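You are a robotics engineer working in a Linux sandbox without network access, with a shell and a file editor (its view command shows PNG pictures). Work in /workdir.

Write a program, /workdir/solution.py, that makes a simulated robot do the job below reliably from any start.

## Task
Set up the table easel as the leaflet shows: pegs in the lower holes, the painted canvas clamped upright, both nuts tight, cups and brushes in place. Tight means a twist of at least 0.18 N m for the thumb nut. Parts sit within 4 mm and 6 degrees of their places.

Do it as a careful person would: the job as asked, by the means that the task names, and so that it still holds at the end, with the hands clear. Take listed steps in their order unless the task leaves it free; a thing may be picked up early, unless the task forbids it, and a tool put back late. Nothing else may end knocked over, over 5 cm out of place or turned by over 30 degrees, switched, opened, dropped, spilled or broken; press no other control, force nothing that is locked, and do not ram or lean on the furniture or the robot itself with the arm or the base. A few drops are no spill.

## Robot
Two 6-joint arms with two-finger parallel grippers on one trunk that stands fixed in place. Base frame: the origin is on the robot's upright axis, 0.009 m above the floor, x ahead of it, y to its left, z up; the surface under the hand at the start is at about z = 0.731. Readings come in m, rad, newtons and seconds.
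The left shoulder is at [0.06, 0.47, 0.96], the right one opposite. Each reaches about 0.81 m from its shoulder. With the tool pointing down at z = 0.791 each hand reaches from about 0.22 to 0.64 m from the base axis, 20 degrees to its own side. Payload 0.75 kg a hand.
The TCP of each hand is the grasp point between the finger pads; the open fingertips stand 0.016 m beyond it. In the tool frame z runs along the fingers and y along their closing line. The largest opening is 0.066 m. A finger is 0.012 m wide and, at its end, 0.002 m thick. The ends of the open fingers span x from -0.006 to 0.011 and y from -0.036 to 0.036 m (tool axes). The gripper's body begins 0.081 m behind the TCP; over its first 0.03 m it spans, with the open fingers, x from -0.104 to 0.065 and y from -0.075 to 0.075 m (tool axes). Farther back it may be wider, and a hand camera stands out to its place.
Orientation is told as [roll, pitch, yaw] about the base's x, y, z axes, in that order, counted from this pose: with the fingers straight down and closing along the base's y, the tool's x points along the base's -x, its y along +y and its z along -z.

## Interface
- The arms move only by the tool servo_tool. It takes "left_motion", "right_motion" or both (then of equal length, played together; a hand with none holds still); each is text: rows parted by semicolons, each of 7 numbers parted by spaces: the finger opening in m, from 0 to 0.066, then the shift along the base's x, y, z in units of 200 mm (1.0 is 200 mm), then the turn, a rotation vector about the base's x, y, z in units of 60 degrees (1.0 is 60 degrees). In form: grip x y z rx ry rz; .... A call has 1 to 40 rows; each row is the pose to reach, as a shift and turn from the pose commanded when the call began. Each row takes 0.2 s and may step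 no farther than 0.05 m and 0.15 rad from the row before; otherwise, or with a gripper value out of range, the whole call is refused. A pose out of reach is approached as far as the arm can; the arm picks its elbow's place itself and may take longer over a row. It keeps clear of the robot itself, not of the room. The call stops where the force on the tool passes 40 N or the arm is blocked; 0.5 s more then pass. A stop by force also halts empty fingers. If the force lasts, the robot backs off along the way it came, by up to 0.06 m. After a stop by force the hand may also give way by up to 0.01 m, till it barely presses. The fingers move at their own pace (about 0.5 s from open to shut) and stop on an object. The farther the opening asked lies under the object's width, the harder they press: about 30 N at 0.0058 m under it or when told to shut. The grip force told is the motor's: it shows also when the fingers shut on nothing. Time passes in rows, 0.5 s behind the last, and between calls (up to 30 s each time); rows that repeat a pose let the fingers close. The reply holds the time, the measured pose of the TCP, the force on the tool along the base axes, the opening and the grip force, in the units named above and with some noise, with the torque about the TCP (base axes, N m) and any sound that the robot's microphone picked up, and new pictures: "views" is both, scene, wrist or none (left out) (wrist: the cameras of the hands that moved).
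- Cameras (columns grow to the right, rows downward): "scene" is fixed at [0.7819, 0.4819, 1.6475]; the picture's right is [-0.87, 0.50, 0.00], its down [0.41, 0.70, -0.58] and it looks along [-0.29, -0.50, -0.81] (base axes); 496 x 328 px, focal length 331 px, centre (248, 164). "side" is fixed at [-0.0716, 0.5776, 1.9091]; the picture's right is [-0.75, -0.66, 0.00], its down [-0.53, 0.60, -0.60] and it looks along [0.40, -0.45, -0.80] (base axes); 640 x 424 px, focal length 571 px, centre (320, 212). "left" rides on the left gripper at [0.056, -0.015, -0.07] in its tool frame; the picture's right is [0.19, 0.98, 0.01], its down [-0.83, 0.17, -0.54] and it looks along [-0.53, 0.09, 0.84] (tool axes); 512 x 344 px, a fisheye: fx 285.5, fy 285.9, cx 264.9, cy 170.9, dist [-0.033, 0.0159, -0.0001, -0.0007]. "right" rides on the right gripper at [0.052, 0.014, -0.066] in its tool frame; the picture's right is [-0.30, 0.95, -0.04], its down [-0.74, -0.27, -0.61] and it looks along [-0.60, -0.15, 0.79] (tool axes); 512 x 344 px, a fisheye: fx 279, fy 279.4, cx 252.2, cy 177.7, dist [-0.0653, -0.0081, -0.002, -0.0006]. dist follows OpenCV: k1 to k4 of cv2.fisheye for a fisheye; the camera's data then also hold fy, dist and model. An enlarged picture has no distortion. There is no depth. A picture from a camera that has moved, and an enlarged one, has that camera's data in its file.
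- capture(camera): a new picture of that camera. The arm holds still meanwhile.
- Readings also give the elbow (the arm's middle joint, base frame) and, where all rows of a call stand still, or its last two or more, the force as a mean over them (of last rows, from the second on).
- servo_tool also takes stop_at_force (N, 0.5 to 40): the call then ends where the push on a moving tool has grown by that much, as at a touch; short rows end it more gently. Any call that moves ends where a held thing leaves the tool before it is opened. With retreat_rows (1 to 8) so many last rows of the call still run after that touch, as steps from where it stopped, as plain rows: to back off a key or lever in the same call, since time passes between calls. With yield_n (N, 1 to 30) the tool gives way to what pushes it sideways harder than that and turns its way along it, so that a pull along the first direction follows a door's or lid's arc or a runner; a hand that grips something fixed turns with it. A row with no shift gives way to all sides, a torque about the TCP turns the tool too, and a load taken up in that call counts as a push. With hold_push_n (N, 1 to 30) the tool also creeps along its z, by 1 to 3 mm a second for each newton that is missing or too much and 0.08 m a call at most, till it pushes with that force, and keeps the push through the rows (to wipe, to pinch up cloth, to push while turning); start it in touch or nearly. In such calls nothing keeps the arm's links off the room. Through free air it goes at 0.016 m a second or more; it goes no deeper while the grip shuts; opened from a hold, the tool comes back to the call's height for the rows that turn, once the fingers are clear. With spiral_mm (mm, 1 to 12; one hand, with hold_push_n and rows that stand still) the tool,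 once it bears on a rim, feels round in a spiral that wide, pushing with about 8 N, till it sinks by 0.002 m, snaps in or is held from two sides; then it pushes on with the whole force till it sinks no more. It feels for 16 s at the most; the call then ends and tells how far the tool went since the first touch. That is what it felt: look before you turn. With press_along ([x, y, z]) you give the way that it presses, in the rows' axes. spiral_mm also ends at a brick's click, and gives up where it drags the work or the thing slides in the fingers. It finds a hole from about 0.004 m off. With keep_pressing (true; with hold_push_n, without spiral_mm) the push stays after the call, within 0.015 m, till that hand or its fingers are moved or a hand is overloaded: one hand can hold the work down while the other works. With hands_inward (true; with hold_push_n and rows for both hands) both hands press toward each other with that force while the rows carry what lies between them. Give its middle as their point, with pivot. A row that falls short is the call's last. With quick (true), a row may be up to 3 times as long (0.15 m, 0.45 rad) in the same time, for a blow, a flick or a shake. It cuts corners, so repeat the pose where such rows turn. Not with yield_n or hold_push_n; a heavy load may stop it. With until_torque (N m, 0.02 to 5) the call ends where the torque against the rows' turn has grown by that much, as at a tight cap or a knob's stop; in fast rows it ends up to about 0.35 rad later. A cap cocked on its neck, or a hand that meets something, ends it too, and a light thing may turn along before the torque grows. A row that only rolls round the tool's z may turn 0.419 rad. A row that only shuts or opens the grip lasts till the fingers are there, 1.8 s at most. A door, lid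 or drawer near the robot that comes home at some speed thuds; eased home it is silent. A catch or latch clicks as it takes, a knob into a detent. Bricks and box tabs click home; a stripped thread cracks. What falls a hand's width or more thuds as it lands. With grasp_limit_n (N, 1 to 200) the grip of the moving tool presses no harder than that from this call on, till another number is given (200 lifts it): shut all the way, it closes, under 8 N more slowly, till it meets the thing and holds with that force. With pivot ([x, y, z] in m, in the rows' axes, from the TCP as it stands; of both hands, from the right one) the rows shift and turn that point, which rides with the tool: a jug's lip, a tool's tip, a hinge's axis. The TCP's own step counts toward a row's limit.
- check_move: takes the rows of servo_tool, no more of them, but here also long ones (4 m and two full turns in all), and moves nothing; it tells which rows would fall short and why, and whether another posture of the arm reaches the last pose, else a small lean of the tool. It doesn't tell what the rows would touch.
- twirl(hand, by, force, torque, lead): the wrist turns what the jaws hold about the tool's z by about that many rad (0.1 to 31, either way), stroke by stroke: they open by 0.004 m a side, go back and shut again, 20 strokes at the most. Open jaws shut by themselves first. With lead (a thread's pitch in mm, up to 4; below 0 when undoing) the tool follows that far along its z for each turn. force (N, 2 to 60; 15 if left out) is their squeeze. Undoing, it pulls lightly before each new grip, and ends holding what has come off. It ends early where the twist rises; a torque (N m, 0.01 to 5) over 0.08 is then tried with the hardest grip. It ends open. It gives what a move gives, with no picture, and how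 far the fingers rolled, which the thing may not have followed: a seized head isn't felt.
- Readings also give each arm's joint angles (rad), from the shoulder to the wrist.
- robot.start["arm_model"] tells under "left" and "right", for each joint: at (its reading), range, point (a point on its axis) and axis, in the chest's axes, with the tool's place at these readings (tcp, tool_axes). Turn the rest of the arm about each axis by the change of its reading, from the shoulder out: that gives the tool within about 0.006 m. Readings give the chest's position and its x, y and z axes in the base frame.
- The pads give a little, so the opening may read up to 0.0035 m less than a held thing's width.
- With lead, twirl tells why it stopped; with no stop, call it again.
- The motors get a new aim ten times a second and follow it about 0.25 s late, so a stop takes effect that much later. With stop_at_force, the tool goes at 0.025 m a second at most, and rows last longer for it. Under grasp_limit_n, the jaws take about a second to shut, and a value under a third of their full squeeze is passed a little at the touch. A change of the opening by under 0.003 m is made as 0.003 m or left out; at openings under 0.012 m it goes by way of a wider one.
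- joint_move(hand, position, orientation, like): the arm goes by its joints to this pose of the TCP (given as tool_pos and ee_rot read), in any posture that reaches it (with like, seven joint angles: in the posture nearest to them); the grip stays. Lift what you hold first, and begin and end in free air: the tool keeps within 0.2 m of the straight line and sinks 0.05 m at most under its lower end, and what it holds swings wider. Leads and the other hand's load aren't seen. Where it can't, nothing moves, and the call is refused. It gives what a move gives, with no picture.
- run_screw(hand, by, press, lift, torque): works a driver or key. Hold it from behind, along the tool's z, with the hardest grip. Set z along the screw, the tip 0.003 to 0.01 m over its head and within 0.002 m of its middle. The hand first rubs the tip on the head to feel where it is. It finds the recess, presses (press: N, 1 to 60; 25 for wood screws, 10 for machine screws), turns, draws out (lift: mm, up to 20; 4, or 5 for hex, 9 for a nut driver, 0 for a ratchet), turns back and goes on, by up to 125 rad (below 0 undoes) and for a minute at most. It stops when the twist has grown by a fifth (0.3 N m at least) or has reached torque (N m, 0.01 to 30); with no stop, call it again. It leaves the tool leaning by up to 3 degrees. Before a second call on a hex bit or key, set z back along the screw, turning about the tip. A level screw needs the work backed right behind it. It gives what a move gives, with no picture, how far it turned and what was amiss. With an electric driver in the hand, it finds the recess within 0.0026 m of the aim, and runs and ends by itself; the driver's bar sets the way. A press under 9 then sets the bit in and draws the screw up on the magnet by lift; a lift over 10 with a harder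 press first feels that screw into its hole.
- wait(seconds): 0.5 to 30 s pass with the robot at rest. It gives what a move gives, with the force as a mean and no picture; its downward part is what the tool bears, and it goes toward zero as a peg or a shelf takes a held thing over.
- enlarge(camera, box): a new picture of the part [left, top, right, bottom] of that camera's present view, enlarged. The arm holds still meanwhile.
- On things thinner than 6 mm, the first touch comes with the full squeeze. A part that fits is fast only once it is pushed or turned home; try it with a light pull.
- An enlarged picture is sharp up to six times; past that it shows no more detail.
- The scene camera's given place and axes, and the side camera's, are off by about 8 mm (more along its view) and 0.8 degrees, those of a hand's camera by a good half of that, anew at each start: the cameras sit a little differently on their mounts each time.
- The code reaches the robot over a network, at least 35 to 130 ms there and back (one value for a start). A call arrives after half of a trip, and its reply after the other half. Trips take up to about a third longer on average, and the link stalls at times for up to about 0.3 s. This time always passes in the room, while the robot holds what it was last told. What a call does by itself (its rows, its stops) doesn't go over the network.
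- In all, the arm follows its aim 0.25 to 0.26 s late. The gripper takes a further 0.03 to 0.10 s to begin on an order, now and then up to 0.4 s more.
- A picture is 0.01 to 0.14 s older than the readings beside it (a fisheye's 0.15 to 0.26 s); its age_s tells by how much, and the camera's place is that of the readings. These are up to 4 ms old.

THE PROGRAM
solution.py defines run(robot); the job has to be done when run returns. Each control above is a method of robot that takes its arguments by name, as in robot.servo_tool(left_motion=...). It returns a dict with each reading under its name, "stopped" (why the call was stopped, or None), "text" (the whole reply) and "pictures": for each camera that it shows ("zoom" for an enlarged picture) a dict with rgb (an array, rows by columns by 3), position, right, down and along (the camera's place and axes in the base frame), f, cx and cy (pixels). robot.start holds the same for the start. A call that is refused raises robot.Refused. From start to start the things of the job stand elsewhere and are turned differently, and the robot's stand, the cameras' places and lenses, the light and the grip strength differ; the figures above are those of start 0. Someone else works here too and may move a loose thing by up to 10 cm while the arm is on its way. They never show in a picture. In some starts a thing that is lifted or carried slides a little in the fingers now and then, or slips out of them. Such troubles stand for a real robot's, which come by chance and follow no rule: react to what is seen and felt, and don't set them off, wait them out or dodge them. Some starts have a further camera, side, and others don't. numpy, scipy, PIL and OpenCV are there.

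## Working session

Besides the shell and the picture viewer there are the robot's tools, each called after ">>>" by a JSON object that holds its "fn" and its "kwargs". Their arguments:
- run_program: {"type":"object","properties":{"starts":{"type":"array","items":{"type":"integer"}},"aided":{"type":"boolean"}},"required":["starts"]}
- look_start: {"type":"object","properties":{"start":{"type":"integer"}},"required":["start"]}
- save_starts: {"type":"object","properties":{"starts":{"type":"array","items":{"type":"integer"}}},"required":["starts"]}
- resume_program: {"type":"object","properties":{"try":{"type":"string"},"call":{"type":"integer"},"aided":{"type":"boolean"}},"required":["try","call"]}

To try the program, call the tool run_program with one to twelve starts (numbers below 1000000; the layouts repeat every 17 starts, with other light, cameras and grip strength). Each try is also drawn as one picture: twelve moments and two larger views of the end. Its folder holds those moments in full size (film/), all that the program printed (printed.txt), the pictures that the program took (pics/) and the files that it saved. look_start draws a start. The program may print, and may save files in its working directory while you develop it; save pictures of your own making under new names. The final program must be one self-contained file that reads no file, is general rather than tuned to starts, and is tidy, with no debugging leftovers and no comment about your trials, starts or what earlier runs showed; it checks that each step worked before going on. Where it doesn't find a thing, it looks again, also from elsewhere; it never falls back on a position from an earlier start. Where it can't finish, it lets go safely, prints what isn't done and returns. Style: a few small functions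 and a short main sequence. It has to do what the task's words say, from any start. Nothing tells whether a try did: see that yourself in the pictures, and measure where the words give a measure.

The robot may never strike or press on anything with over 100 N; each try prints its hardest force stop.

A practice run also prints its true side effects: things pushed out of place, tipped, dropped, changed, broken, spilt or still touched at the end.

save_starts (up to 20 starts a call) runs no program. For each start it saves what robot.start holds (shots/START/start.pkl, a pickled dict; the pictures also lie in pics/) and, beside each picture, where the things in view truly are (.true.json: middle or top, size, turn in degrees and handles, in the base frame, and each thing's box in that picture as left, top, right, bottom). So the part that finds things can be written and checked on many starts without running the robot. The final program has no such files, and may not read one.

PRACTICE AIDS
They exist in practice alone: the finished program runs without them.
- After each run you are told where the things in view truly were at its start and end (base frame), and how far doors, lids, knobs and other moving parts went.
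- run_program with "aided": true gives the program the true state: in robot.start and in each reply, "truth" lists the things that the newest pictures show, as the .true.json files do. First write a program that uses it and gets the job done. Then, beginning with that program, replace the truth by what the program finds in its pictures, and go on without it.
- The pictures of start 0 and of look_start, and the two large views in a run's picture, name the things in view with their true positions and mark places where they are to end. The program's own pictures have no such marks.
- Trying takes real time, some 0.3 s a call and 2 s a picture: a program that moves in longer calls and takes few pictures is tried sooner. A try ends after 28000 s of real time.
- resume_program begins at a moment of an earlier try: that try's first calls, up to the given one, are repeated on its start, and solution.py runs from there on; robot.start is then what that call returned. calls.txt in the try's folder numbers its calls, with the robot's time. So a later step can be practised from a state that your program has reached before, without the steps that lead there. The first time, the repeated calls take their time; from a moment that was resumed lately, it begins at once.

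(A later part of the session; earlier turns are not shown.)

```bash
cd /workdir; wc -l src/*; cat src/a_geometry.py src/b_parts.py src/c_arm.py
```

```text
   258 src/a_geometry.py
   106 src/b_parts.py
   250 src/c_arm.py
   242 src/d_vision.py
   166 src/e_plan.py
   231 src/ee_grips.py
   303 src/f_bench.py
   187 src/g_search.py
   326 src/h_skills.py
    86 src/i_nuts.py
    59 src/j_main.py
  2214 total
import contextlib
import functools

import cv2
import numpy as np
from scipy.linalg import block_diag
from scipy.optimize import least_squares
from scipy.spatial.distance import cdist
from scipy.spatial.transform import Rotation

MM = 0.001
DEG = np.pi / 180
X, Y, Z = np.eye(3)


# ---------------------------------------------------------------- poses

def turn(vector):
    """Rotation matrix of a rotation vector."""
    return cv2.Rodrigues(np.asarray(vector, float))[0]


def turn_of(matrix):
    """Rotation vector of a rotation matrix."""
    return Rotation.from_matrix(matrix[:3, :3]).as_rotvec()


def pose(place=(0, 0, 0), axes=None):
    result = np.eye(4)
    result[:3, 3] = place
    if axes is not None:
        result[:3, :3] = axes
    return result


def flat_pose(x, y, z, yaw=0.0):
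    return pose((x, y, z), turn(Z * yaw))


def inverse(p):
    return pose(-p[:3, :3].T @ p[:3, 3], p[:3, :3].T)


def carry(p, points):
    """Points given in the frame p, told in the frame that p is given in."""
    return np.asarray(points, float) @ p[:3, :3].T + p[:3, 3]


def shifted(p, shift):
    return pose(p[:3, 3] + shift, p[:3, :3])


def nudged(p, twist, about=None):
    """p turned by twist[3:] about a point (its origin if none), then shifted by twist[:3]."""
    about = p[:3, 3] if about is None else about
    r = turn(twist[3:])
    return pose(r @ (p[:3, 3] - about) + about + twist[:3], r @ p[:3, :3])


def squared(p):
    """p without the skew that rounding leaves in its axes."""
    return pose(p[:3, 3], turn(turn_of(p)))


def twist_to(start, end):
    return np.r_[end[:3, 3] - start[:3, 3], turn_of(end[:3, :3] @ start[:3, :3].T)]


def yaw_of(p):
    return np.arctan2(p[1, 0], p[0, 0])


def roll_pitch_yaw(axes):
    rest = turn(-Z * yaw_of(axes)) @ axes
    return np.arctan2([-rest[1, 2], -rest[2, 0], axes[1, 0]], [rest[1, 1], rest[0, 0], axes[0, 0]]).tolist()


def norm(v):
    return np.linalg.norm(v, axis=-1)


def unit(v):
    v = np.asarray(v, float)
    return v / (norm(v)[..., None] + 1e-12)


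def wrapped(angle, period=2 * np.pi):
    return (angle + period / 2) % period - period / 2


# ---------------------------------------------------------------- shapes

class Shape:
    """A part as a camera sees it (points on its edges) and as boxes that fill it. Built in mm."""

    def __init__(self):
        self.rows = np.zeros((0, 17))   # point, tangent, two face normals, radius, dark side, weight
        self.boxes = []                 # middle and half sizes of boxes that hold it
        self.cores = []                 # the same of boxes that it fills
        self.spots = np.zeros((0, 3))   # where it has a telling colour
        self.blunt = 0.4 * MM           # how far its edges may seem to lie from these
        self.tint = None                # how that colour departs from the mat's

    @property
    def middle(self):
        """The middle of its largest piece."""
        return max(self.boxes, key=lambda box: box[1].prod())[0][:3, 3]

    def edge(self, a, b, face, other=None, dark=(0, 0, 0), radius=0.0, gap=3.0):
        a, b = np.array(a, float), np.array(b, float)
        count = max(1, int(round(norm(b - a) / gap)))
        points = a + (b - a) * ((np.arange(count) + 0.5) / count)[:, None]
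        rest = np.r_[unit(b - a), face, face if other is None else other, radius * MM, dark, 6 / (count + 5)]
        self.rows = np.vstack([self.rows, np.c_[points * MM, np.tile(rest, (count, 1))]])
        return self

    def solid(self, low, high, filled=1):
        low, high = np.array([low, high], float) * MM
        self.boxes.append((pose((low + high) / 2), (high - low) / 2))
        self.cores.append((pose((low + high) / 2), (high - low) / 2 * filled))
        return self

    def join(self, other, at):
        rows = other.rows.copy()
        rows[:, :3] = carry(at, rows[:, :3])
        for column in (3, 6, 9, 13):
            rows[:, column:column + 3] = rows[:, column:column + 3] @ at[:3, :3].T
        self.rows = np.vstack([self.rows, rows])
        self.boxes += [(at @ middle, half) for middle, half in other.boxes]
        self.cores += [(at @ middle, half) for middle, half in other.cores]
        self.spots, self.tint = carry(at, other.spots), other.tint
        return self

    def coloured(self, tint, radii, *heights):
        angles = np.arange(6) * 60 * DEG
        self.spots = np.array([(*np.multiply(radii, (np.cos(a), np.sin(a))), z) for a in angles for z in heights]) * MM
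        self.tint = tint
        return self

    def prism(self, section, x0, x1, gap=4.0):
        """Edges of a bar along x whose section runs counter-clockwise in (y, z)."""
        corners = np.c_[np.zeros(len(section)), section]
        ahead = np.roll(corners, -1, 0)
        faces = np.cross(unit(ahead - corners), X)
        for a, b, face, before in zip(corners, ahead, faces, np.roll(faces, 1, 0)):
            self.edge(a + X * x0, a + X * x1, face, before, gap=gap * 1.5)
            self.edge(a + X * x0, b + X * x0, face, -X, gap=gap / 2)
            self.edge(a + X * x1, b + X * x1, face, X, gap=gap / 2)
        return self

    def block(self, low, high, gap=4.0):
        (x0, y0, z0), (x1, y1, z1) = low, high
        return self.prism([(y0, z0), (y1, z0), (y1, z1), (y0, z1)], x0, x1, gap).solid(low, high)

    def slot(self, x, y, z, length, width, face=Z, dark=True):
        """A rectangle in a level face: the rim of a hole, unless it isn't dark inside."""
        corners = np.array([(-1, -1, 0), (1, -1, 0), (1, 1, 0), (-1, 1, 0)]) * (length / 2, width / 2, 0)
        for a, b in zip(corners, np.roll(corners, -1, 0)):
            self.edge(a + (x, y, z), b + (x, y, z), face, dark=-unit(a + b) * dark, gap=1.5)
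        return self

    def ring(self, centre, radius, face=Z, wall=False, dark=False, count=20):
        """A circle in a face: the rim of a hole, or with wall that of a cylinder's end."""
        u = unit(np.cross(face, (0.3, 0.5, 0.8)))
        v = np.cross(face, u)
        for angle in np.arange(count) * 2 * np.pi / count:
            out = u * np.cos(angle) + v * np.sin(angle)
            point, tangent = np.array(centre) + out * radius, np.cross(face, out) * 0.1
            self.edge(point - tangent, point + tangent, face, out if wall else face, -out * dark)
        return self

    def rod(self, z0, z1, radius, gap=2.0):
        """A cylinder along z, with both its flanks."""
        for side in (radius, -radius):
            self.edge((0, 0, z0 + 1.5), (0, 0, z1 - 1.5), Z, radius=side, gap=gap)
        return self.solid((-radius, -radius, z0), (radius, radius, z1), (0.7, 0.7, 1))

    def outline(self, eye):
        """Edge points that face an eye (in the part's frame): point, tangent, dark side, weight."""
        point, tangent, face, other, radius, dark, weight = np.split(self.rows, [3, 6, 9, 12, 13, 16], 1)
        sight = unit(eye - point)
        point = point + radius * unit(np.cross(tangent, sight))
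        less, more = np.sort([(face * sight).sum(1), (other * sight).sum(1)], 0)
        keep = ((less > 0.15) | (less * more < 0) | (radius[:, 0] != 0)) & (norm(np.cross(tangent, sight)) > 0.2)
        return point[keep], tangent[keep], dark[keep], weight[keep, 0]

    def hides(self, eye, points, grow=-0.3 * MM):
        """Which points (in the part's frame) lie behind the part, seen from the eye."""
        hidden = np.zeros(len(points), bool)
        for middle, half in self.cores:
            start = carry(inverse(middle), eye)
            sight = (points - eye) @ middle[:3, :3] + 1e-12
            a, b = (-half - grow - start) / sight, (half + grow - start) / sight
            enter, leave = np.minimum(a, b).max(1), np.maximum(a, b).min(1)
            hidden |= (enter < leave) & (enter < 1) & (leave > 0)
        return hidden


# ---------------------------------------------------------------- pictures

class View:
    """A picture, its lens and the pose of its camera."""

    def __init__(self, picture):
        self.rgb = np.ascontiguousarray(picture["rgb"])
        u, _, v = np.linalg.svd(np.array([picture["right"], picture["down"], picture["along"]]).T)
        self.pose = pose(picture["position"], u @ v)
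        self.focus = np.array([picture["f"], picture.get("fy", picture["f"])])
        self.centre = np.array([picture["cx"], picture["cy"]]) - 0.5
        self.dist = np.array(picture["dist"]) if picture.get("model") == "fisheye" else None
        self.size = np.array(self.rgb.shape[1::-1])
        self.free = np.ones(self.rgb.shape[:2], np.uint8)
        self.cast = np.zeros(2)                             # the mat's colour in this picture
        self.doubt = np.diag([0.25, 0.25, 4]) * MM ** 2     # of the camera's place, in its own axes

    def bend(self, angle):
        return angle * (1 + np.polyval(np.r_[self.dist[::-1], 0], angle ** 2))

    def pixels(self, points):
        local = (np.asarray(points) - self.pose[:3, 3]) @ self.pose[:3, :3]
        if self.dist is None:
            flat = local[..., :2] / np.maximum(local[..., 2:], 1e-6)
        else:
            off = norm(local[..., :2]) + 1e-12
            angle = np.arctan2(off, local[..., 2])
            flat = local[..., :2] * (np.where(angle < 1.2, self.bend(angle), 9) / off)[..., None]
        return flat * self.focus + self.centre

    def rays(self, pixels):
        flat = (np.asarray(pixels, float) - self.centre) / self.focus
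        off = norm(flat) + 1e-12
        if self.dist is None:
            angle = np.arctan(off)
        else:
            table = np.linspace(0, 1.3, 600)
            angle = np.interp(off, self.bend(table), table)
        local = np.concatenate([flat * (np.sin(angle) / off)[..., None], np.cos(angle)[..., None]], -1)
        return local @ self.pose[:3, :3].T

    def blurred(self, sigma):
        return blur(self, round(3 * np.log2(max(sigma / 0.7, 1))))

    def shows(self, pixels):
        return sample(self.free, pixels, cv2.INTER_NEAREST, cv2.BORDER_CONSTANT) > 0


@functools.lru_cache(24)
def blur(view, grade):
    return cv2.GaussianBlur(np.float32(view.rgb), (0, 0), 0.7 * 2 ** (grade / 3))


def sample(image, pixels, how=cv2.INTER_LINEAR, border=cv2.BORDER_REPLICATE):
    """The image's values at an array of (column, row) places."""
    flat = np.clip(pixels, -1e4, 1e4).reshape(-1, 2).astype(np.float32)
    count = len(flat)
    grid = np.resize(flat, (count // 1024 + 1, 1024, 2)) if count else np.zeros((1, 1, 2), np.float32)
    values = cv2.remap(image, grid, None, how, borderMode=border)
    return values.reshape((-1,) + image.shape[2:])[:count].reshape(pixels.shape[:-1] + image.shape[2:])


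# ---------------------------------------------------------------- the kit (mm)
# A part's frame: x along the easel toward its brush end, y toward its back, z up from the part's foot.

FEET, PLATE, SOCKET_FLOOR, SOCKET_HEIGHT = 1.3, 20.2, 2.6, 38
SOCKETS = [pose(np.array([x, -5.6, PLATE]) * MM, turn(-X * 10 * DEG)) for x in (-60, 60)]
CUP_PLACES = [(-122, -35), (-122, 35)]
BRUSH_PLACES = {"yellow brush": (126, -46), "green brush": (126, 0), "blue brush": (126, 46)}
CUP_DEPTH, BRUSH_DEPTH = 13, 14
PEG_HOLES, SHOULDER, STUD_TIP = (59, 99), 212.2, 235


def base_shape():
    shape = Shape().block((-148, -75, 0), (148, 75, PLATE), gap=5)
    socket = Shape().prism([(-16.8, -3), (16.8, 3), (16.8, SOCKET_HEIGHT), (-16.8, SOCKET_HEIGHT)], -18.85, 18.85, 3)
    socket.solid((-18.85, -16.8, 0), (18.85, 16.8, SOCKET_HEIGHT)).slot(0, 0, SOCKET_HEIGHT, 18.2, 14.1)
    for place in SOCKETS:
        shape.join(socket, place)
    for place in CUP_PLACES:
        shape.ring((*place, PLATE), 17.0, dark=True, count=40)
    for place in BRUSH_PLACES.values():
        shape.ring((*place, PLATE), 5.9, dark=True)
    return shape


def upright_shape():
    shape = Shape().block((-8.9, -6.9, 2), (8.9, 6.9, 204.5), 3).rod(SHOULDER, STUD_TIP, 3, gap=1.5)
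    shape.solid((-6.6, -4.5, 204.5), (6.6, 4.5, SHOULDER))
    shape.slot(0, 0, SHOULDER, 13.2, 9, dark=False).ring((0, 0, STUD_TIP), 2, wall=True, count=10)
    for height in PEG_HOLES:
        for side in (1, -1):
            shape.ring((0, 6.9 * side, height), 2.9, Y * side, dark=True)
    return shape


def rail_shape(section, solids, holes_at):
    shape = Shape().prism(section, -87.8, 87.8, 3)
    for y0, y1, z0, z1 in solids:
        shape.solid((-87.8, y0, z0), (87.8, y1, z1))
    for x in (-60, 60):
        shape.slot(x, holes_at, solids[0][2], 19.6, 15.6, -Z).slot(x, holes_at, solids[0][3], 19.6, 15.6)
    return shape


def head_rail_shape():
    shape = Shape().block((-77.9, -10.9, 0), (77.9, 10.9, 11.9), 3)
    for x in (-60, 60):
        shape.ring((x, 0, 0), 4.45, -Z, dark=True).ring((x, 0, 11.9), 4.45, dark=True)
    return shape


def peg_shape():
    shape = Shape().rod(0, 16, 3, gap=1).rod(16, 34, 7, gap=1).coloured((0.55, 0.02), 3, 21, 28)
    return shape.ring((0, 0, 0), 2.5, -Z, True, count=10).ring((0, 0, 16), 7, -Z, True).ring((0, 0, 34), 5.5, Z, True)


def nut_shape():
    corners = [(13.5 * np.cos(angle), 13.5 * np.sin(angle)) for angle in np.arange(12) * 30 * DEG]
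    shape = Shape().join(Shape().prism(corners, 4, 15, 4), pose(axes=turn(-Y * 90 * DEG)))
    shape.coloured((0.08, 0.45), 8, 14).ring((0, 0, 0), 3.3, -Z, dark=True)
    return shape.ring((0, 0, 15), 3.3, dark=True).solid((-13.3, -13.3, 0), (13.3, 13.3, 15), (0.7, 0.7, 1))


def cup_shape():
    shape = Shape().rod(0, 38, 16.8).ring((0, 0, 0.7), 16.3, -Z, True, count=40)
    shape.ring((0, 0, 1.3), 15.7, count=40).blunt = 0.8 * MM
    shape.cores = [(flat_pose(0, 0, 19 * MM, angle) @ pose(X * 15.9 * MM), np.array([0.5, 4.5, 19]) * MM)
                   for angle in np.arange(12) * 30 * DEG]
    return shape.ring((0, 0, 38), 17.4, Z, True, count=40).coloured((-0.15, -0.23), 9, 35)


def brush_shape(height, radius, tint):
    shape = Shape().rod(0, height - 36, 6).rod(height - 29, height - 13, radius).ring((0, 0, 0.5), 5.5, -Z, True)
    shape.ring((0, 0, height - 36), 6, -Z, True).ring((0, 0, height), radius + 0.6, Z, True)
    shape.coloured(tint, 1, *range(21, height - 36, 14))
    return shape.solid((-radius, -radius, height - 36), (radius, radius, height), (0.7, 0.7, 1))


def holders_shape():
    """The square holders that are fixed on the project mat: x away from the robot, z up from its face."""
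    shape = Shape()
    for x, ys, half in ((125, (100, -40), (15, 17)), (35, (-210, -275, -340), (14, 14)), (-135, (-200, -255), (11, 11))):
        for y in ys:
            shape.block((*np.subtract((x, y), half), 0), (*np.add((x, y), half), 12), 6)
    return shape


BASE, HOLDERS = base_shape(), holders_shape()
MAT = holders_shape().block((-170, -400, -6), (170, 400, 0), 8).block((121, -358, 0), (149, -192, 12), 10)
SHAPES = {
    "upright": upright_shape(),
    "cross rail": rail_shape([(-14, 0), (14, 0), (14, 13.9), (-14, 13.9)], [(-14, 14, 0, 13.9)], 0),
    "ledge": rail_shape([(-24, 0), (24, 0), (24, 13.9), (-14, 13.9), (-14, 20.8), (-24, 20.8)],
                        [(-24, 24, 0, 13.9), (-24, -14, 0, 20.8)], 10),
    "clamp": rail_shape([(-22.4, 0), (-16.4, 0), (-16.4, 6), (16.5, 6), (16.5, 0), (22.4, 0), (22.4, 19.9), (-22.4, 19.9)],
                        [(-22.4, 22.4, 6, 19.9), (-22.4, -16.4, 0, 8), (16.5, 22.4, 0, 8)], 6.5),
    "head rail": head_rail_shape(),
    "peg": peg_shape(),
    "canvas": Shape().block((-74.8, -6, 0), (74.8, 6, 100), 3).coloured((-0.12, -0.17), (60, 0), 98),
    "nut": nut_shape(),
    "cup": cup_shape(),
    "yellow brush": brush_shape(101, 5, (0.14, 0.55)),
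    "green brush": brush_shape(111, 6.5, (-0.5, 0.25)),
    "blue brush": brush_shape(121, 8, (-0.36, -0.52)),
}


# ---------------------------------------------------------------- arms

TOOL_DOWN = np.diag([-1.0, 1.0, -1.0])
UPPER_ARM, FOREARM, HAND = np.array([0.0596, 0.0, 0.3]), 0.3, 0.1997
LOWEST = np.array([-2.6, -1.6, 0.4, -2.95, 0.22, -2.97])
HIGHEST = np.array([2.6, 1.17, 2.9, 2.95, 2.1, 2.97])
STIFFNESS = np.array([60, 265, 227, 78, 60, 20])       # of the joints, in N m per rad
WIDE_OPEN = 0.066
FREE_SIGHT = turn(-Y * 17 * DEG)        # the middle of what a hand camera sees past its fingers


def hinge(axis, angles, place=(0, 0, 0)):
    """Poses at one place, turned about the y (1) or z (2) axis by each of the angles."""
    poses = np.tile(pose(place), np.shape(angles) + (1, 1))
    a, b = (axis + 1) % 3, (axis + 2) % 3
    poses[..., a, a] = poses[..., b, b] = np.cos(angles)
    poses[..., b, a] = np.sin(angles)
    poses[..., a, b] = -np.sin(angles)
    return poses


def links(joints, shoulder):
    """Poses of the forearm, the wrist's two links and the tool."""
    q = np.moveaxis(np.asarray(joints), -1, 0)
    forearm = hinge(2, q[0], shoulder) @ hinge(1, q[1]) @ hinge(1, q[2], UPPER_ARM)
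    fork = forearm @ hinge(2, q[3], Z * FOREARM)
    wrist = fork @ hinge(1, q[4])
    return forearm, fork, wrist, wrist @ hinge(2, q[5], Z * HAND)


def joints_for(tools, shoulder):
    """Joints that give these tool poses, with the elbow up and the wrist bent forward."""
    wrist = tools[..., :3, 3] - HAND * tools[..., :3, 2] - shoulder
    upper, crank = norm(UPPER_ARM), np.arctan2(UPPER_ARM[0], UPPER_ARM[2])
    bend = np.arccos(np.clip((norm(wrist) ** 2 - upper ** 2 - FOREARM ** 2) / (2 * upper * FOREARM), -1, 1))
    waist = np.arctan2(wrist[..., 1], wrist[..., 0])
    lean = (np.arctan2(norm(wrist[..., :2]), wrist[..., 2]) - crank
            - np.arctan2(FOREARM * np.sin(bend), upper + FOREARM * np.cos(bend)))
    rest = hinge(1, -lean - bend - crank) @ hinge(2, -waist) @ tools
    return np.stack([waist, lean, bend + crank, np.arctan2(rest[..., 1, 2], rest[..., 0, 2]),
                     np.arccos(np.clip(rest[..., 2, 2], -1, 1)),
                     np.arctan2(rest[..., 2, 1], -rest[..., 2, 0])], -1)


def leeway(joints):
    """How far (rad) the joint nearest to a limit is from it."""
    return np.minimum(joints - LOWEST, HIGHEST - joints).min(-1)


def mechanics(joints):
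    """The tool's twist for a turn of each joint, and gravity's torque (N m) on each."""
    forearm, fork, _, tool = links(joints + np.vstack([np.zeros(6), np.eye(6) * 1e-5]), np.zeros(3))
    height = 0.9 * forearm[:, 2, 3] + 0.95 * fork[:, 2, 3] + 0.35 * tool[:, 2, 3]
    spin = (tool[1:, :3, :3] @ tool[0, :3, :3].T)[:, (2, 0, 1), (1, 2, 0)]
    return np.c_[tool[1:, :3, 3] - tool[0, :3, 3], spin].T / 1e-5, 9.81 * (height[1:] - height[0]) / 1e-5


class Lag:
    """How far each motor's aim lies from its joint, through sag and friction. It is learnt as the arm moves."""

    def __init__(self):
        # mrad for each joint: sag by load, friction, friction by load, and a rest that drifts
        self.values = np.ravel([(0, 2.5, 2.5, 15, 9, 0), (2.5, 7, 2.5, 3.5, 3, 3), (0, 1, 0.8, 0, 0, 0), [0] * 6]) / 1000
        self.doubt = np.diag(np.ravel([(0, 0.5, 0.8, 6, 6, 0), (1, 3, 2, 1, 1, 1), (0, 0.3, 0.6, 0, 0, 0), [1] * 6]) ** 2) / 1e6

    def terms(self, joints, way):
        load = mechanics(joints)[1]
        return np.hstack([np.diag(term) for term in (load, way, way * abs(load), np.ones(6))])

    def __call__(self, joints, way):
        return self.terms(joints, way) @ self.values

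    def learn(self, joints, way, seen, moved):
        """Take in the lag seen after the joints have moved by so much through free air."""
        scatter = np.linalg.solve(mechanics(joints)[0], np.diag(np.repeat([0.0008, 0.002], 3)))
        noise = scatter @ scatter.T + np.diag(np.where(moved * way > 0.003, 0.001, 0.03) ** 2)
        self.doubt[18:, 18:] += np.eye(6) * 1e-6 * min(norm(moved), 1)
        terms = self.terms(joints, way)
        gain = np.linalg.solve(terms @ self.doubt @ terms.T + noise, terms @ self.doubt).T
        self.values += gain @ np.clip(seen - terms @ self.values, -0.015, 0.015)
        self.doubt -= gain @ terms @ self.doubt


class Arm:
    """One arm. Its joints and poses are the true ones: the readings, corrected by calibrate()."""

    def __init__(self, robot, name, reply):
        self.robot, self.name, self.reply = robot, name, reply
        self.side = 1 if name == "left" else -1
        self.told_shoulder = np.add(robot.start["chest position"], robot.start["arm_model"][name]["point"][1])
        self.lens = View(robot.start["pictures"][name])
        self.told_mount = inverse(self.told_tool()) @ self.lens.pose
        self.correct(np.zeros(15))
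        self.lag, self.way, self.push = Lag(), np.zeros(6), np.zeros(6)
        self.aim, self.sure = self.told_joints(), False
        self.opening, self.casts = WIDE_OPEN, []

    def correct(self, errors):
        """Take over the offsets of the joints (6), the shoulder (3) and the camera (6)."""
        self.offsets = errors[:6]
        self.shoulder = self.told_shoulder + errors[6:9]
        self.mount = nudged(self.told_mount, errors[9:])

    def reading(self, what):
        return np.array(self.reply[f"{self.name}_{what}"])

    def told_tool(self):
        return pose(self.reading("tool_pos"), Rotation.from_euler("xyz", self.reading("ee_rot")).as_matrix() @ TOOL_DOWN)

    def told_joints(self):
        return joints_for(self.told_tool(), self.told_shoulder)

    @property
    def joints(self):
        return self.told_joints() + self.offsets

    @property
    def pose(self):
        return self.tool_at(self.joints)

    def tool_at(self, joints):
        return links(joints, self.shoulder)[-1]

    def camera_for(self, told_joints):
        return self.tool_at(told_joints + self.offsets) @ self.mount

    def solve(self, tools):
        return joints_for(np.asarray(tools), self.shoulder)

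    def send(self, aims, **options):
        """Play motor aims as rows. Tells whether they ran to their end."""
        tools = links(np.array([self.aim, *aims]), self.told_shoulder)[-1]
        rows = [np.r_[self.opening, twist_to(tools[0], tool) / np.repeat([0.2, np.pi / 3], 3)] for tool in tools[1:]]
        text = "; ".join(" ".join(f"{value:.6f}" for value in row) for row in rows)
        self.reply.update(self.robot.servo_tool(**{f"{self.name}_motion": text}, **options))
        self.aim = aims[-1]
        ended = not self.reply["stopped"] and norm(tools[-1][:3, 3] - self.reading("tool_pos")) < 0.06
        if not ended:
            self.way, self.push = np.zeros((2, 6))
            self.aim, self.sure = self.aim_for(self.joints), False
        return ended

    def hop(self, aim):
        """Set the motors' aims outright. This scatters less than rows do, but is for small steps in free air."""
        tool = links(aim, self.told_shoulder)[-1]
        try:
            self.reply.update(self.robot.joint_move(
                hand=self.name, position=tool[:3, 3].tolist(), like=self.reading("joint angles").tolist(),
                orientation=roll_pitch_yaw(tool[:3, :3] @ TOOL_DOWN)))
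            self.aim, self.sure = aim, True
        except self.robot.Refused:
            self.send([aim])

    def aim_for(self, joints):
        return joints - self.offsets + self.lag(joints, self.way) + self.push @ mechanics(joints)[0] / STIFFNESS

    def bear(self, force, point):
        """From the next move on, push with this force at this point."""
        self.push = np.r_[force, np.cross(point - self.pose[:3, 3], force)]

    def relax(self):
        """Stop pressing on whatever the hand touches."""
        self.way, self.push = np.zeros((2, 6))
        self.follow([self.joints])

    def aims_along(self, path):
        """Motor aims that lead the joints along a path in spite of sag and friction."""
        held, aims = self.joints, []
        for joints in path:
            moves = abs(joints - held) > 0.0012
            self.way = np.where(moves, np.sign(joints - held), self.way)
            held = np.where(moves, joints, held)
            aims.append(self.aim_for(joints))
        return aims

    def in_rows(self, start, goals, step):
        """Joint values from start through the goals, no farther apart than step (m) at the tool."""
        rows = []
        for goal in goals:
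            tools = self.tool_at(np.linspace(start, goal, 21))
            shift = norm(np.diff(tools[:, :3, 3], axis=0)).max()
            swing = np.sqrt((np.diff(tools[:, :3, :3], axis=0) ** 2).sum((1, 2)).max() / 2)
            count = int(20 * max(shift / step, swing / min(3.2 * step + 0.04, 0.145))) + 1
            rows += list(np.linspace(start, goal, count + 1)[1:])
            start = goal
        return rows

    def follow(self, path, step=0.04, rows=20, **options):
        """Move through a list of joint values."""
        if not self.sure:
            self.hop(self.aim_for(self.joints))
        aims = self.aims_along(self.in_rows(self.joints, path, step))
        aims = self.in_rows(self.aim, aims, 0.049)
        return all(self.send(aims[first:first + rows], **options) for first in range(0, len(aims), rows))

    def learn(self, before):
        self.lag.learn(self.joints, self.way, self.aim - self.told_joints(), self.joints - before)

    def travel(self, path, step=0.04):
        """Move through free air, slowing down at the end."""
        before, goal = [self.joints, *path][-2:]
        near = [goal + (before - goal) * min(rest / abs(before - goal).max(), 1) for rest in (0.05, 0.012)]
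        done = self.follow([*path[:-1], *near, goal], step)
        if done:
            self.learn(before)
        return done

    def line(self, goal, step=0.01):
        """Joint values along a straight way from the tool's present pose."""
        start = self.pose
        twist = twist_to(start, goal)
        count = int(max(norm(twist[:3]), 0.2 * norm(twist[3:])) / step) + 1
        return self.solve([nudged(start, twist * (k + 1) / count) for k in range(count)])

    def slide(self, goal, step=0.01):
        return self.follow(self.line(goal), step)

    def settle(self, goal, direction, tip, within, tries=8):
        """Come up to the goal along a direction until a point of the tool is that near to its line."""
        joints = self.solve(goal)
        back = self.solve(shifted(goal, -direction * 0.004)) - joints
        back += np.sign(back) * np.maximum(0.006 - abs(back), 0)
        for _ in range(tries):
            miss = carry(self.pose, tip) - carry(goal, tip)
            if norm(np.cross(miss, direction)) < within and abs(miss @ direction) < 2 * MM:
                return True
            self.follow([joints + back])
            before, self.way = self.joints, -np.sign(back)
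            self.hop(self.aim_for(joints))
            self.learn(before)
        return False

    def grip(self, opening, **options):
        self.opening = opening
        self.send([self.aim] * 2, **options)

    def picture(self, box=None):
        """A picture from the hand camera, or an enlarged part of one, with the camera's true pose."""
        self.reply.update(self.robot.wait(seconds=0.5))
        if box is None:
            view = View(self.robot.capture(camera=self.name)["pictures"][self.name])
        else:
            view = View(self.robot.enlarge(camera=self.name, box=[int(v) for v in box])["pictures"]["zoom"])
        view.arm, view.opening = self, float(self.reading("width"))
        view.told_joints = joints_for(view.pose @ inverse(self.told_mount), self.told_shoulder)
        view.pose = self.camera_for(view.told_joints)
        mask_fingers(view, self.mount)
        return view
```

```bash
cd /workdir; cat src/i_nuts.py src/j_main.py; cat tools/dev_peg.py tools/go.sh tools/full.sh
```

```text
# ---------------------------------------------------------------- turning the nuts

THREAD = 5.5 * MM               # a nut's way from where it is set on to the head rail
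SEATED, TIGHT, TOO_TIGHT = 0.12, 0.27, 0.5      # growth of the twist in a stroke; the grip itself may add 0.09


def best_stroke(bench, nut, home):
    """The arm, and the tool's poses in the nut's frame, for a long clockwise stroke at a small slant."""
    obstacles, options = bench.round_about(nut), []
    for arm in bench.arms:
        for grip in usable_grips(arm, "nut"):
            tools = hinge(2, -np.arange(48) * 15 * DEG) @ shifted(grip.tool, grip.tool[:3, 2] * (5, 5, 0) * MM)
            costs = strain(arm, home @ np.stack([tools, np.roll(tools, -1, 0)], 1)[:24], obstacles, grip.opening)
            for first, count in np.ndindex(24, 12):
                worst = np.roll(costs, -first)[:count].max(initial=0)
                options.append((10 * grip.cost + worst + 12 / (count + 0.1), arm, tools[first:first + count + 1]))
    _, arm, tools = min(options, key=lambda option: option[0])
    if len(tools) < 4:
        raise Trouble("no hand can turn the nut")
    return arm, tools


class Winder:
    """A hand that turns a nut stroke by stroke, swinging round the nut's axis."""

    def __init__(self, bench, nut, home):
        self.arm, tools = best_stroke(bench, nut, home)
        self.tool, self.span = tools[0], 15 * (len(tools) - 1)
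        self.angle, self.home = self.span / 2, home
        self.arm.opening = 0.038
        bench.park(bench.other(self.arm))
        bench.go(self.arm, self.arm.solve(self.tool_at(self.angle, 0.03)))
        update(bench, nut, [bench.zoom(self.arm, nut.corners(0.012))], LOOSE, tries=20)
        self.home = home @ pose(carry(inverse(home), nut.pose[:3, 3]) * (1, 1, 0))
        self.arm.slide(self.tool_at(self.angle, 4 * MM))
        self.arm.settle(self.tool_at(self.angle), -home[:3, 2], PAD, 0.8 * MM, tries=4)

    def tool_at(self, angle, height=0):
        return self.home @ hinge(2, -angle * DEG, Z * height) @ self.tool

    def swing(self, angle, pace, **options):
        """Tells whether the hand got to the angle."""
        angles = np.linspace(self.angle, angle, int(abs(angle - self.angle) / pace) + 2)[1:]
        before, ended = self.arm.joints, self.arm.follow(self.arm.solve(self.tool_at(angles)), 0.033, 40, **options)
        self.angle = angle - twist_to(self.tool_at(angle), self.arm.pose)[3:] @ self.home[:3, 2] / DEG
        if ended and self.arm.opening:
            self.arm.learn(before)
        return ended

    def stroke(self, twist, length=36, pace=2):
        """Grip, turn by length in steps of pace (degrees) and open. Tells whether the twist grew by that much."""
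        self.swing((self.span - length) / 2, 7)
        self.arm.grip(0, grasp_limit_n=200)
        gripped = holds(self.arm, 0.026)
        resisted = gripped and not self.swing((self.span + length) / 2, pace, until_torque=twist)
        self.arm.grip(0.038)
        if not gripped:
            raise Trouble("the fingers missed the nut")
        return resisted

    def wind(self):
        """Run the nut down, then turn on till the fingers slip. Tells whether it is tight."""
        if not any(self.stroke(SEATED, self.span, 6) and self.stroke(SEATED) for _ in range(3600 // self.span)):
            return False
        for _ in range(2):
            self.stroke(TOO_TIGHT)
        return any(self.stroke(TIGHT) for _ in range(3))

    def leave(self):
        self.arm.slide(self.tool_at(self.angle, 0.03))


def tighten(bench, nut, seat):
    for _ in range(4):
        winder = Winder(bench, nut, seat.pose @ pose(-Z * THREAD))
        try:
            tight = winder.wind()
        finally:
            winder.leave()
        bench.find_base(winder.arm)
        nut.pose = winder.home if tight else nut.pose
        if abs(misplacement(bench, winder.arm, nut, seat)[2] + THREAD) < 2.5 * MM and tight:
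            return
    raise Trouble("the nut is not tight")


# ---------------------------------------------------------------- the job

def loose_part(bench, seat):
    """A part for the seat: the one in hand, else the nearest. One that was lost or never seen is searched for."""
    if seat.name in bench.last_seen or all(thing.fitted for thing in bench.things if thing.name == seat.name):
        look_for(bench, seat)
    return min((thing for thing in bench.things if thing.name == seat.name and not thing.fitted),
               key=lambda part: part.failures - 9 * bool(part.holder) + norm(part.pose[:3, 3] - seat.pose[:3, 3]))


def put_in(bench, part, seat):
    try:
        if part.holder is bench.base and seat.bears(part):
            arm = bench.arm_for(part)
        else:
            arm, at = fetch(bench, part, seat)
            set_down(bench, arm, part, seat, at)
        confirm(bench, arm, part, seat)
    except Trouble:
        part.failures += 1
        raise
    return part


def install(bench, seat, tries=14):
    """Get a part into its seat and see that it is there."""
    for _ in range(tries - 1):
        try:
            return put_in(bench, loose_part(bench, seat), seat)
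        except Trouble:
            recover(bench)
    return put_in(bench, loose_part(bench, seat), seat)


def withdraw(bench):
    """Lay down what the hands still hold, and take them out of the way."""
    for arm in bench.arms:
        with contextlib.suppress(Trouble, arm.robot.Refused):
            for part in bench.loads(arm):
                lay_down(bench, arm, part)
            bench.park(arm)


def run(robot):
    bench = Bench(robot)
    steps = leaflet_steps(bench.base)
    try:
        bench.survey()
        take_stock(bench, [seat.name for seat in steps])
        while steps:
            part = install(bench, steps[0])
            if part.name == "nut":
                tighten(bench, part, steps[0])
            steps.pop(0)
    except (Trouble, robot.Refused) as trouble:
        print(f"Stopped: {trouble}. Not done: {', '.join(seat.name for seat in steps)}.")
    withdraw(bench)
def pegs(tag):
    b = BENCH[0]; R = b.arms[0].robot; T = {}
    for cam in ('scene', 'side', 'left', 'right'):
        try:
            for t in R.capture(camera=cam).get('truth', []): T[t['name'], tuple(t['centre'])] = t
        except R.Refused: pass
        if sum(k[0] == 'rest peg' for k in T) == 2: break
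    T = list(T.values()); base = next((t for t in T if t['name'] == 'easel base'), None)
    if not base: return
    F = inverse(shifted(true_pose(base), Z * FEET * MM) @ SOCKETS[0] @ mm(60, 0, SOCKET_FLOOR))
    log('PEGS', tag, *[f"{kind_of(t['name'])[:3]} {(carry(F, t['centre']) / MM).round().astype(int).tolist()}/{t['tilt']}".replace(', ', ',') for n in ('rest peg', 'easel upright', 'picture ledge', 'painted canvas', 'top clamp') for t in sorted(T, key=lambda t: carry(F, t['centre'])[0]) if t['name'] == n], now())
@wrap(None, 'confirm')
def _(f, b, arm, part, seat): f(b, arm, part, seat); pegs('after ' + part.name)
@wrap(Winder, 'stroke')
def _(f, w, *a):
    r = f(w, *a)
    if w.count % 3 == 0 or len(a) < 2: pegs(f'stroke {w.count} {a[0]}')
    return r
#!/bin/bash
# go.sh TRY tag "steps"
echo "KS = [$3]" > /workdir/tmp/ks.py
python /workdir/tools/resume.py $1 $2 tools/dev_trace.py tmp/ks.py $4
#!/bin/bash
cd /workdir; python tools/build.py tools/dev_common.py tools/dev_setup.py tools/dev_trace.py $@
```

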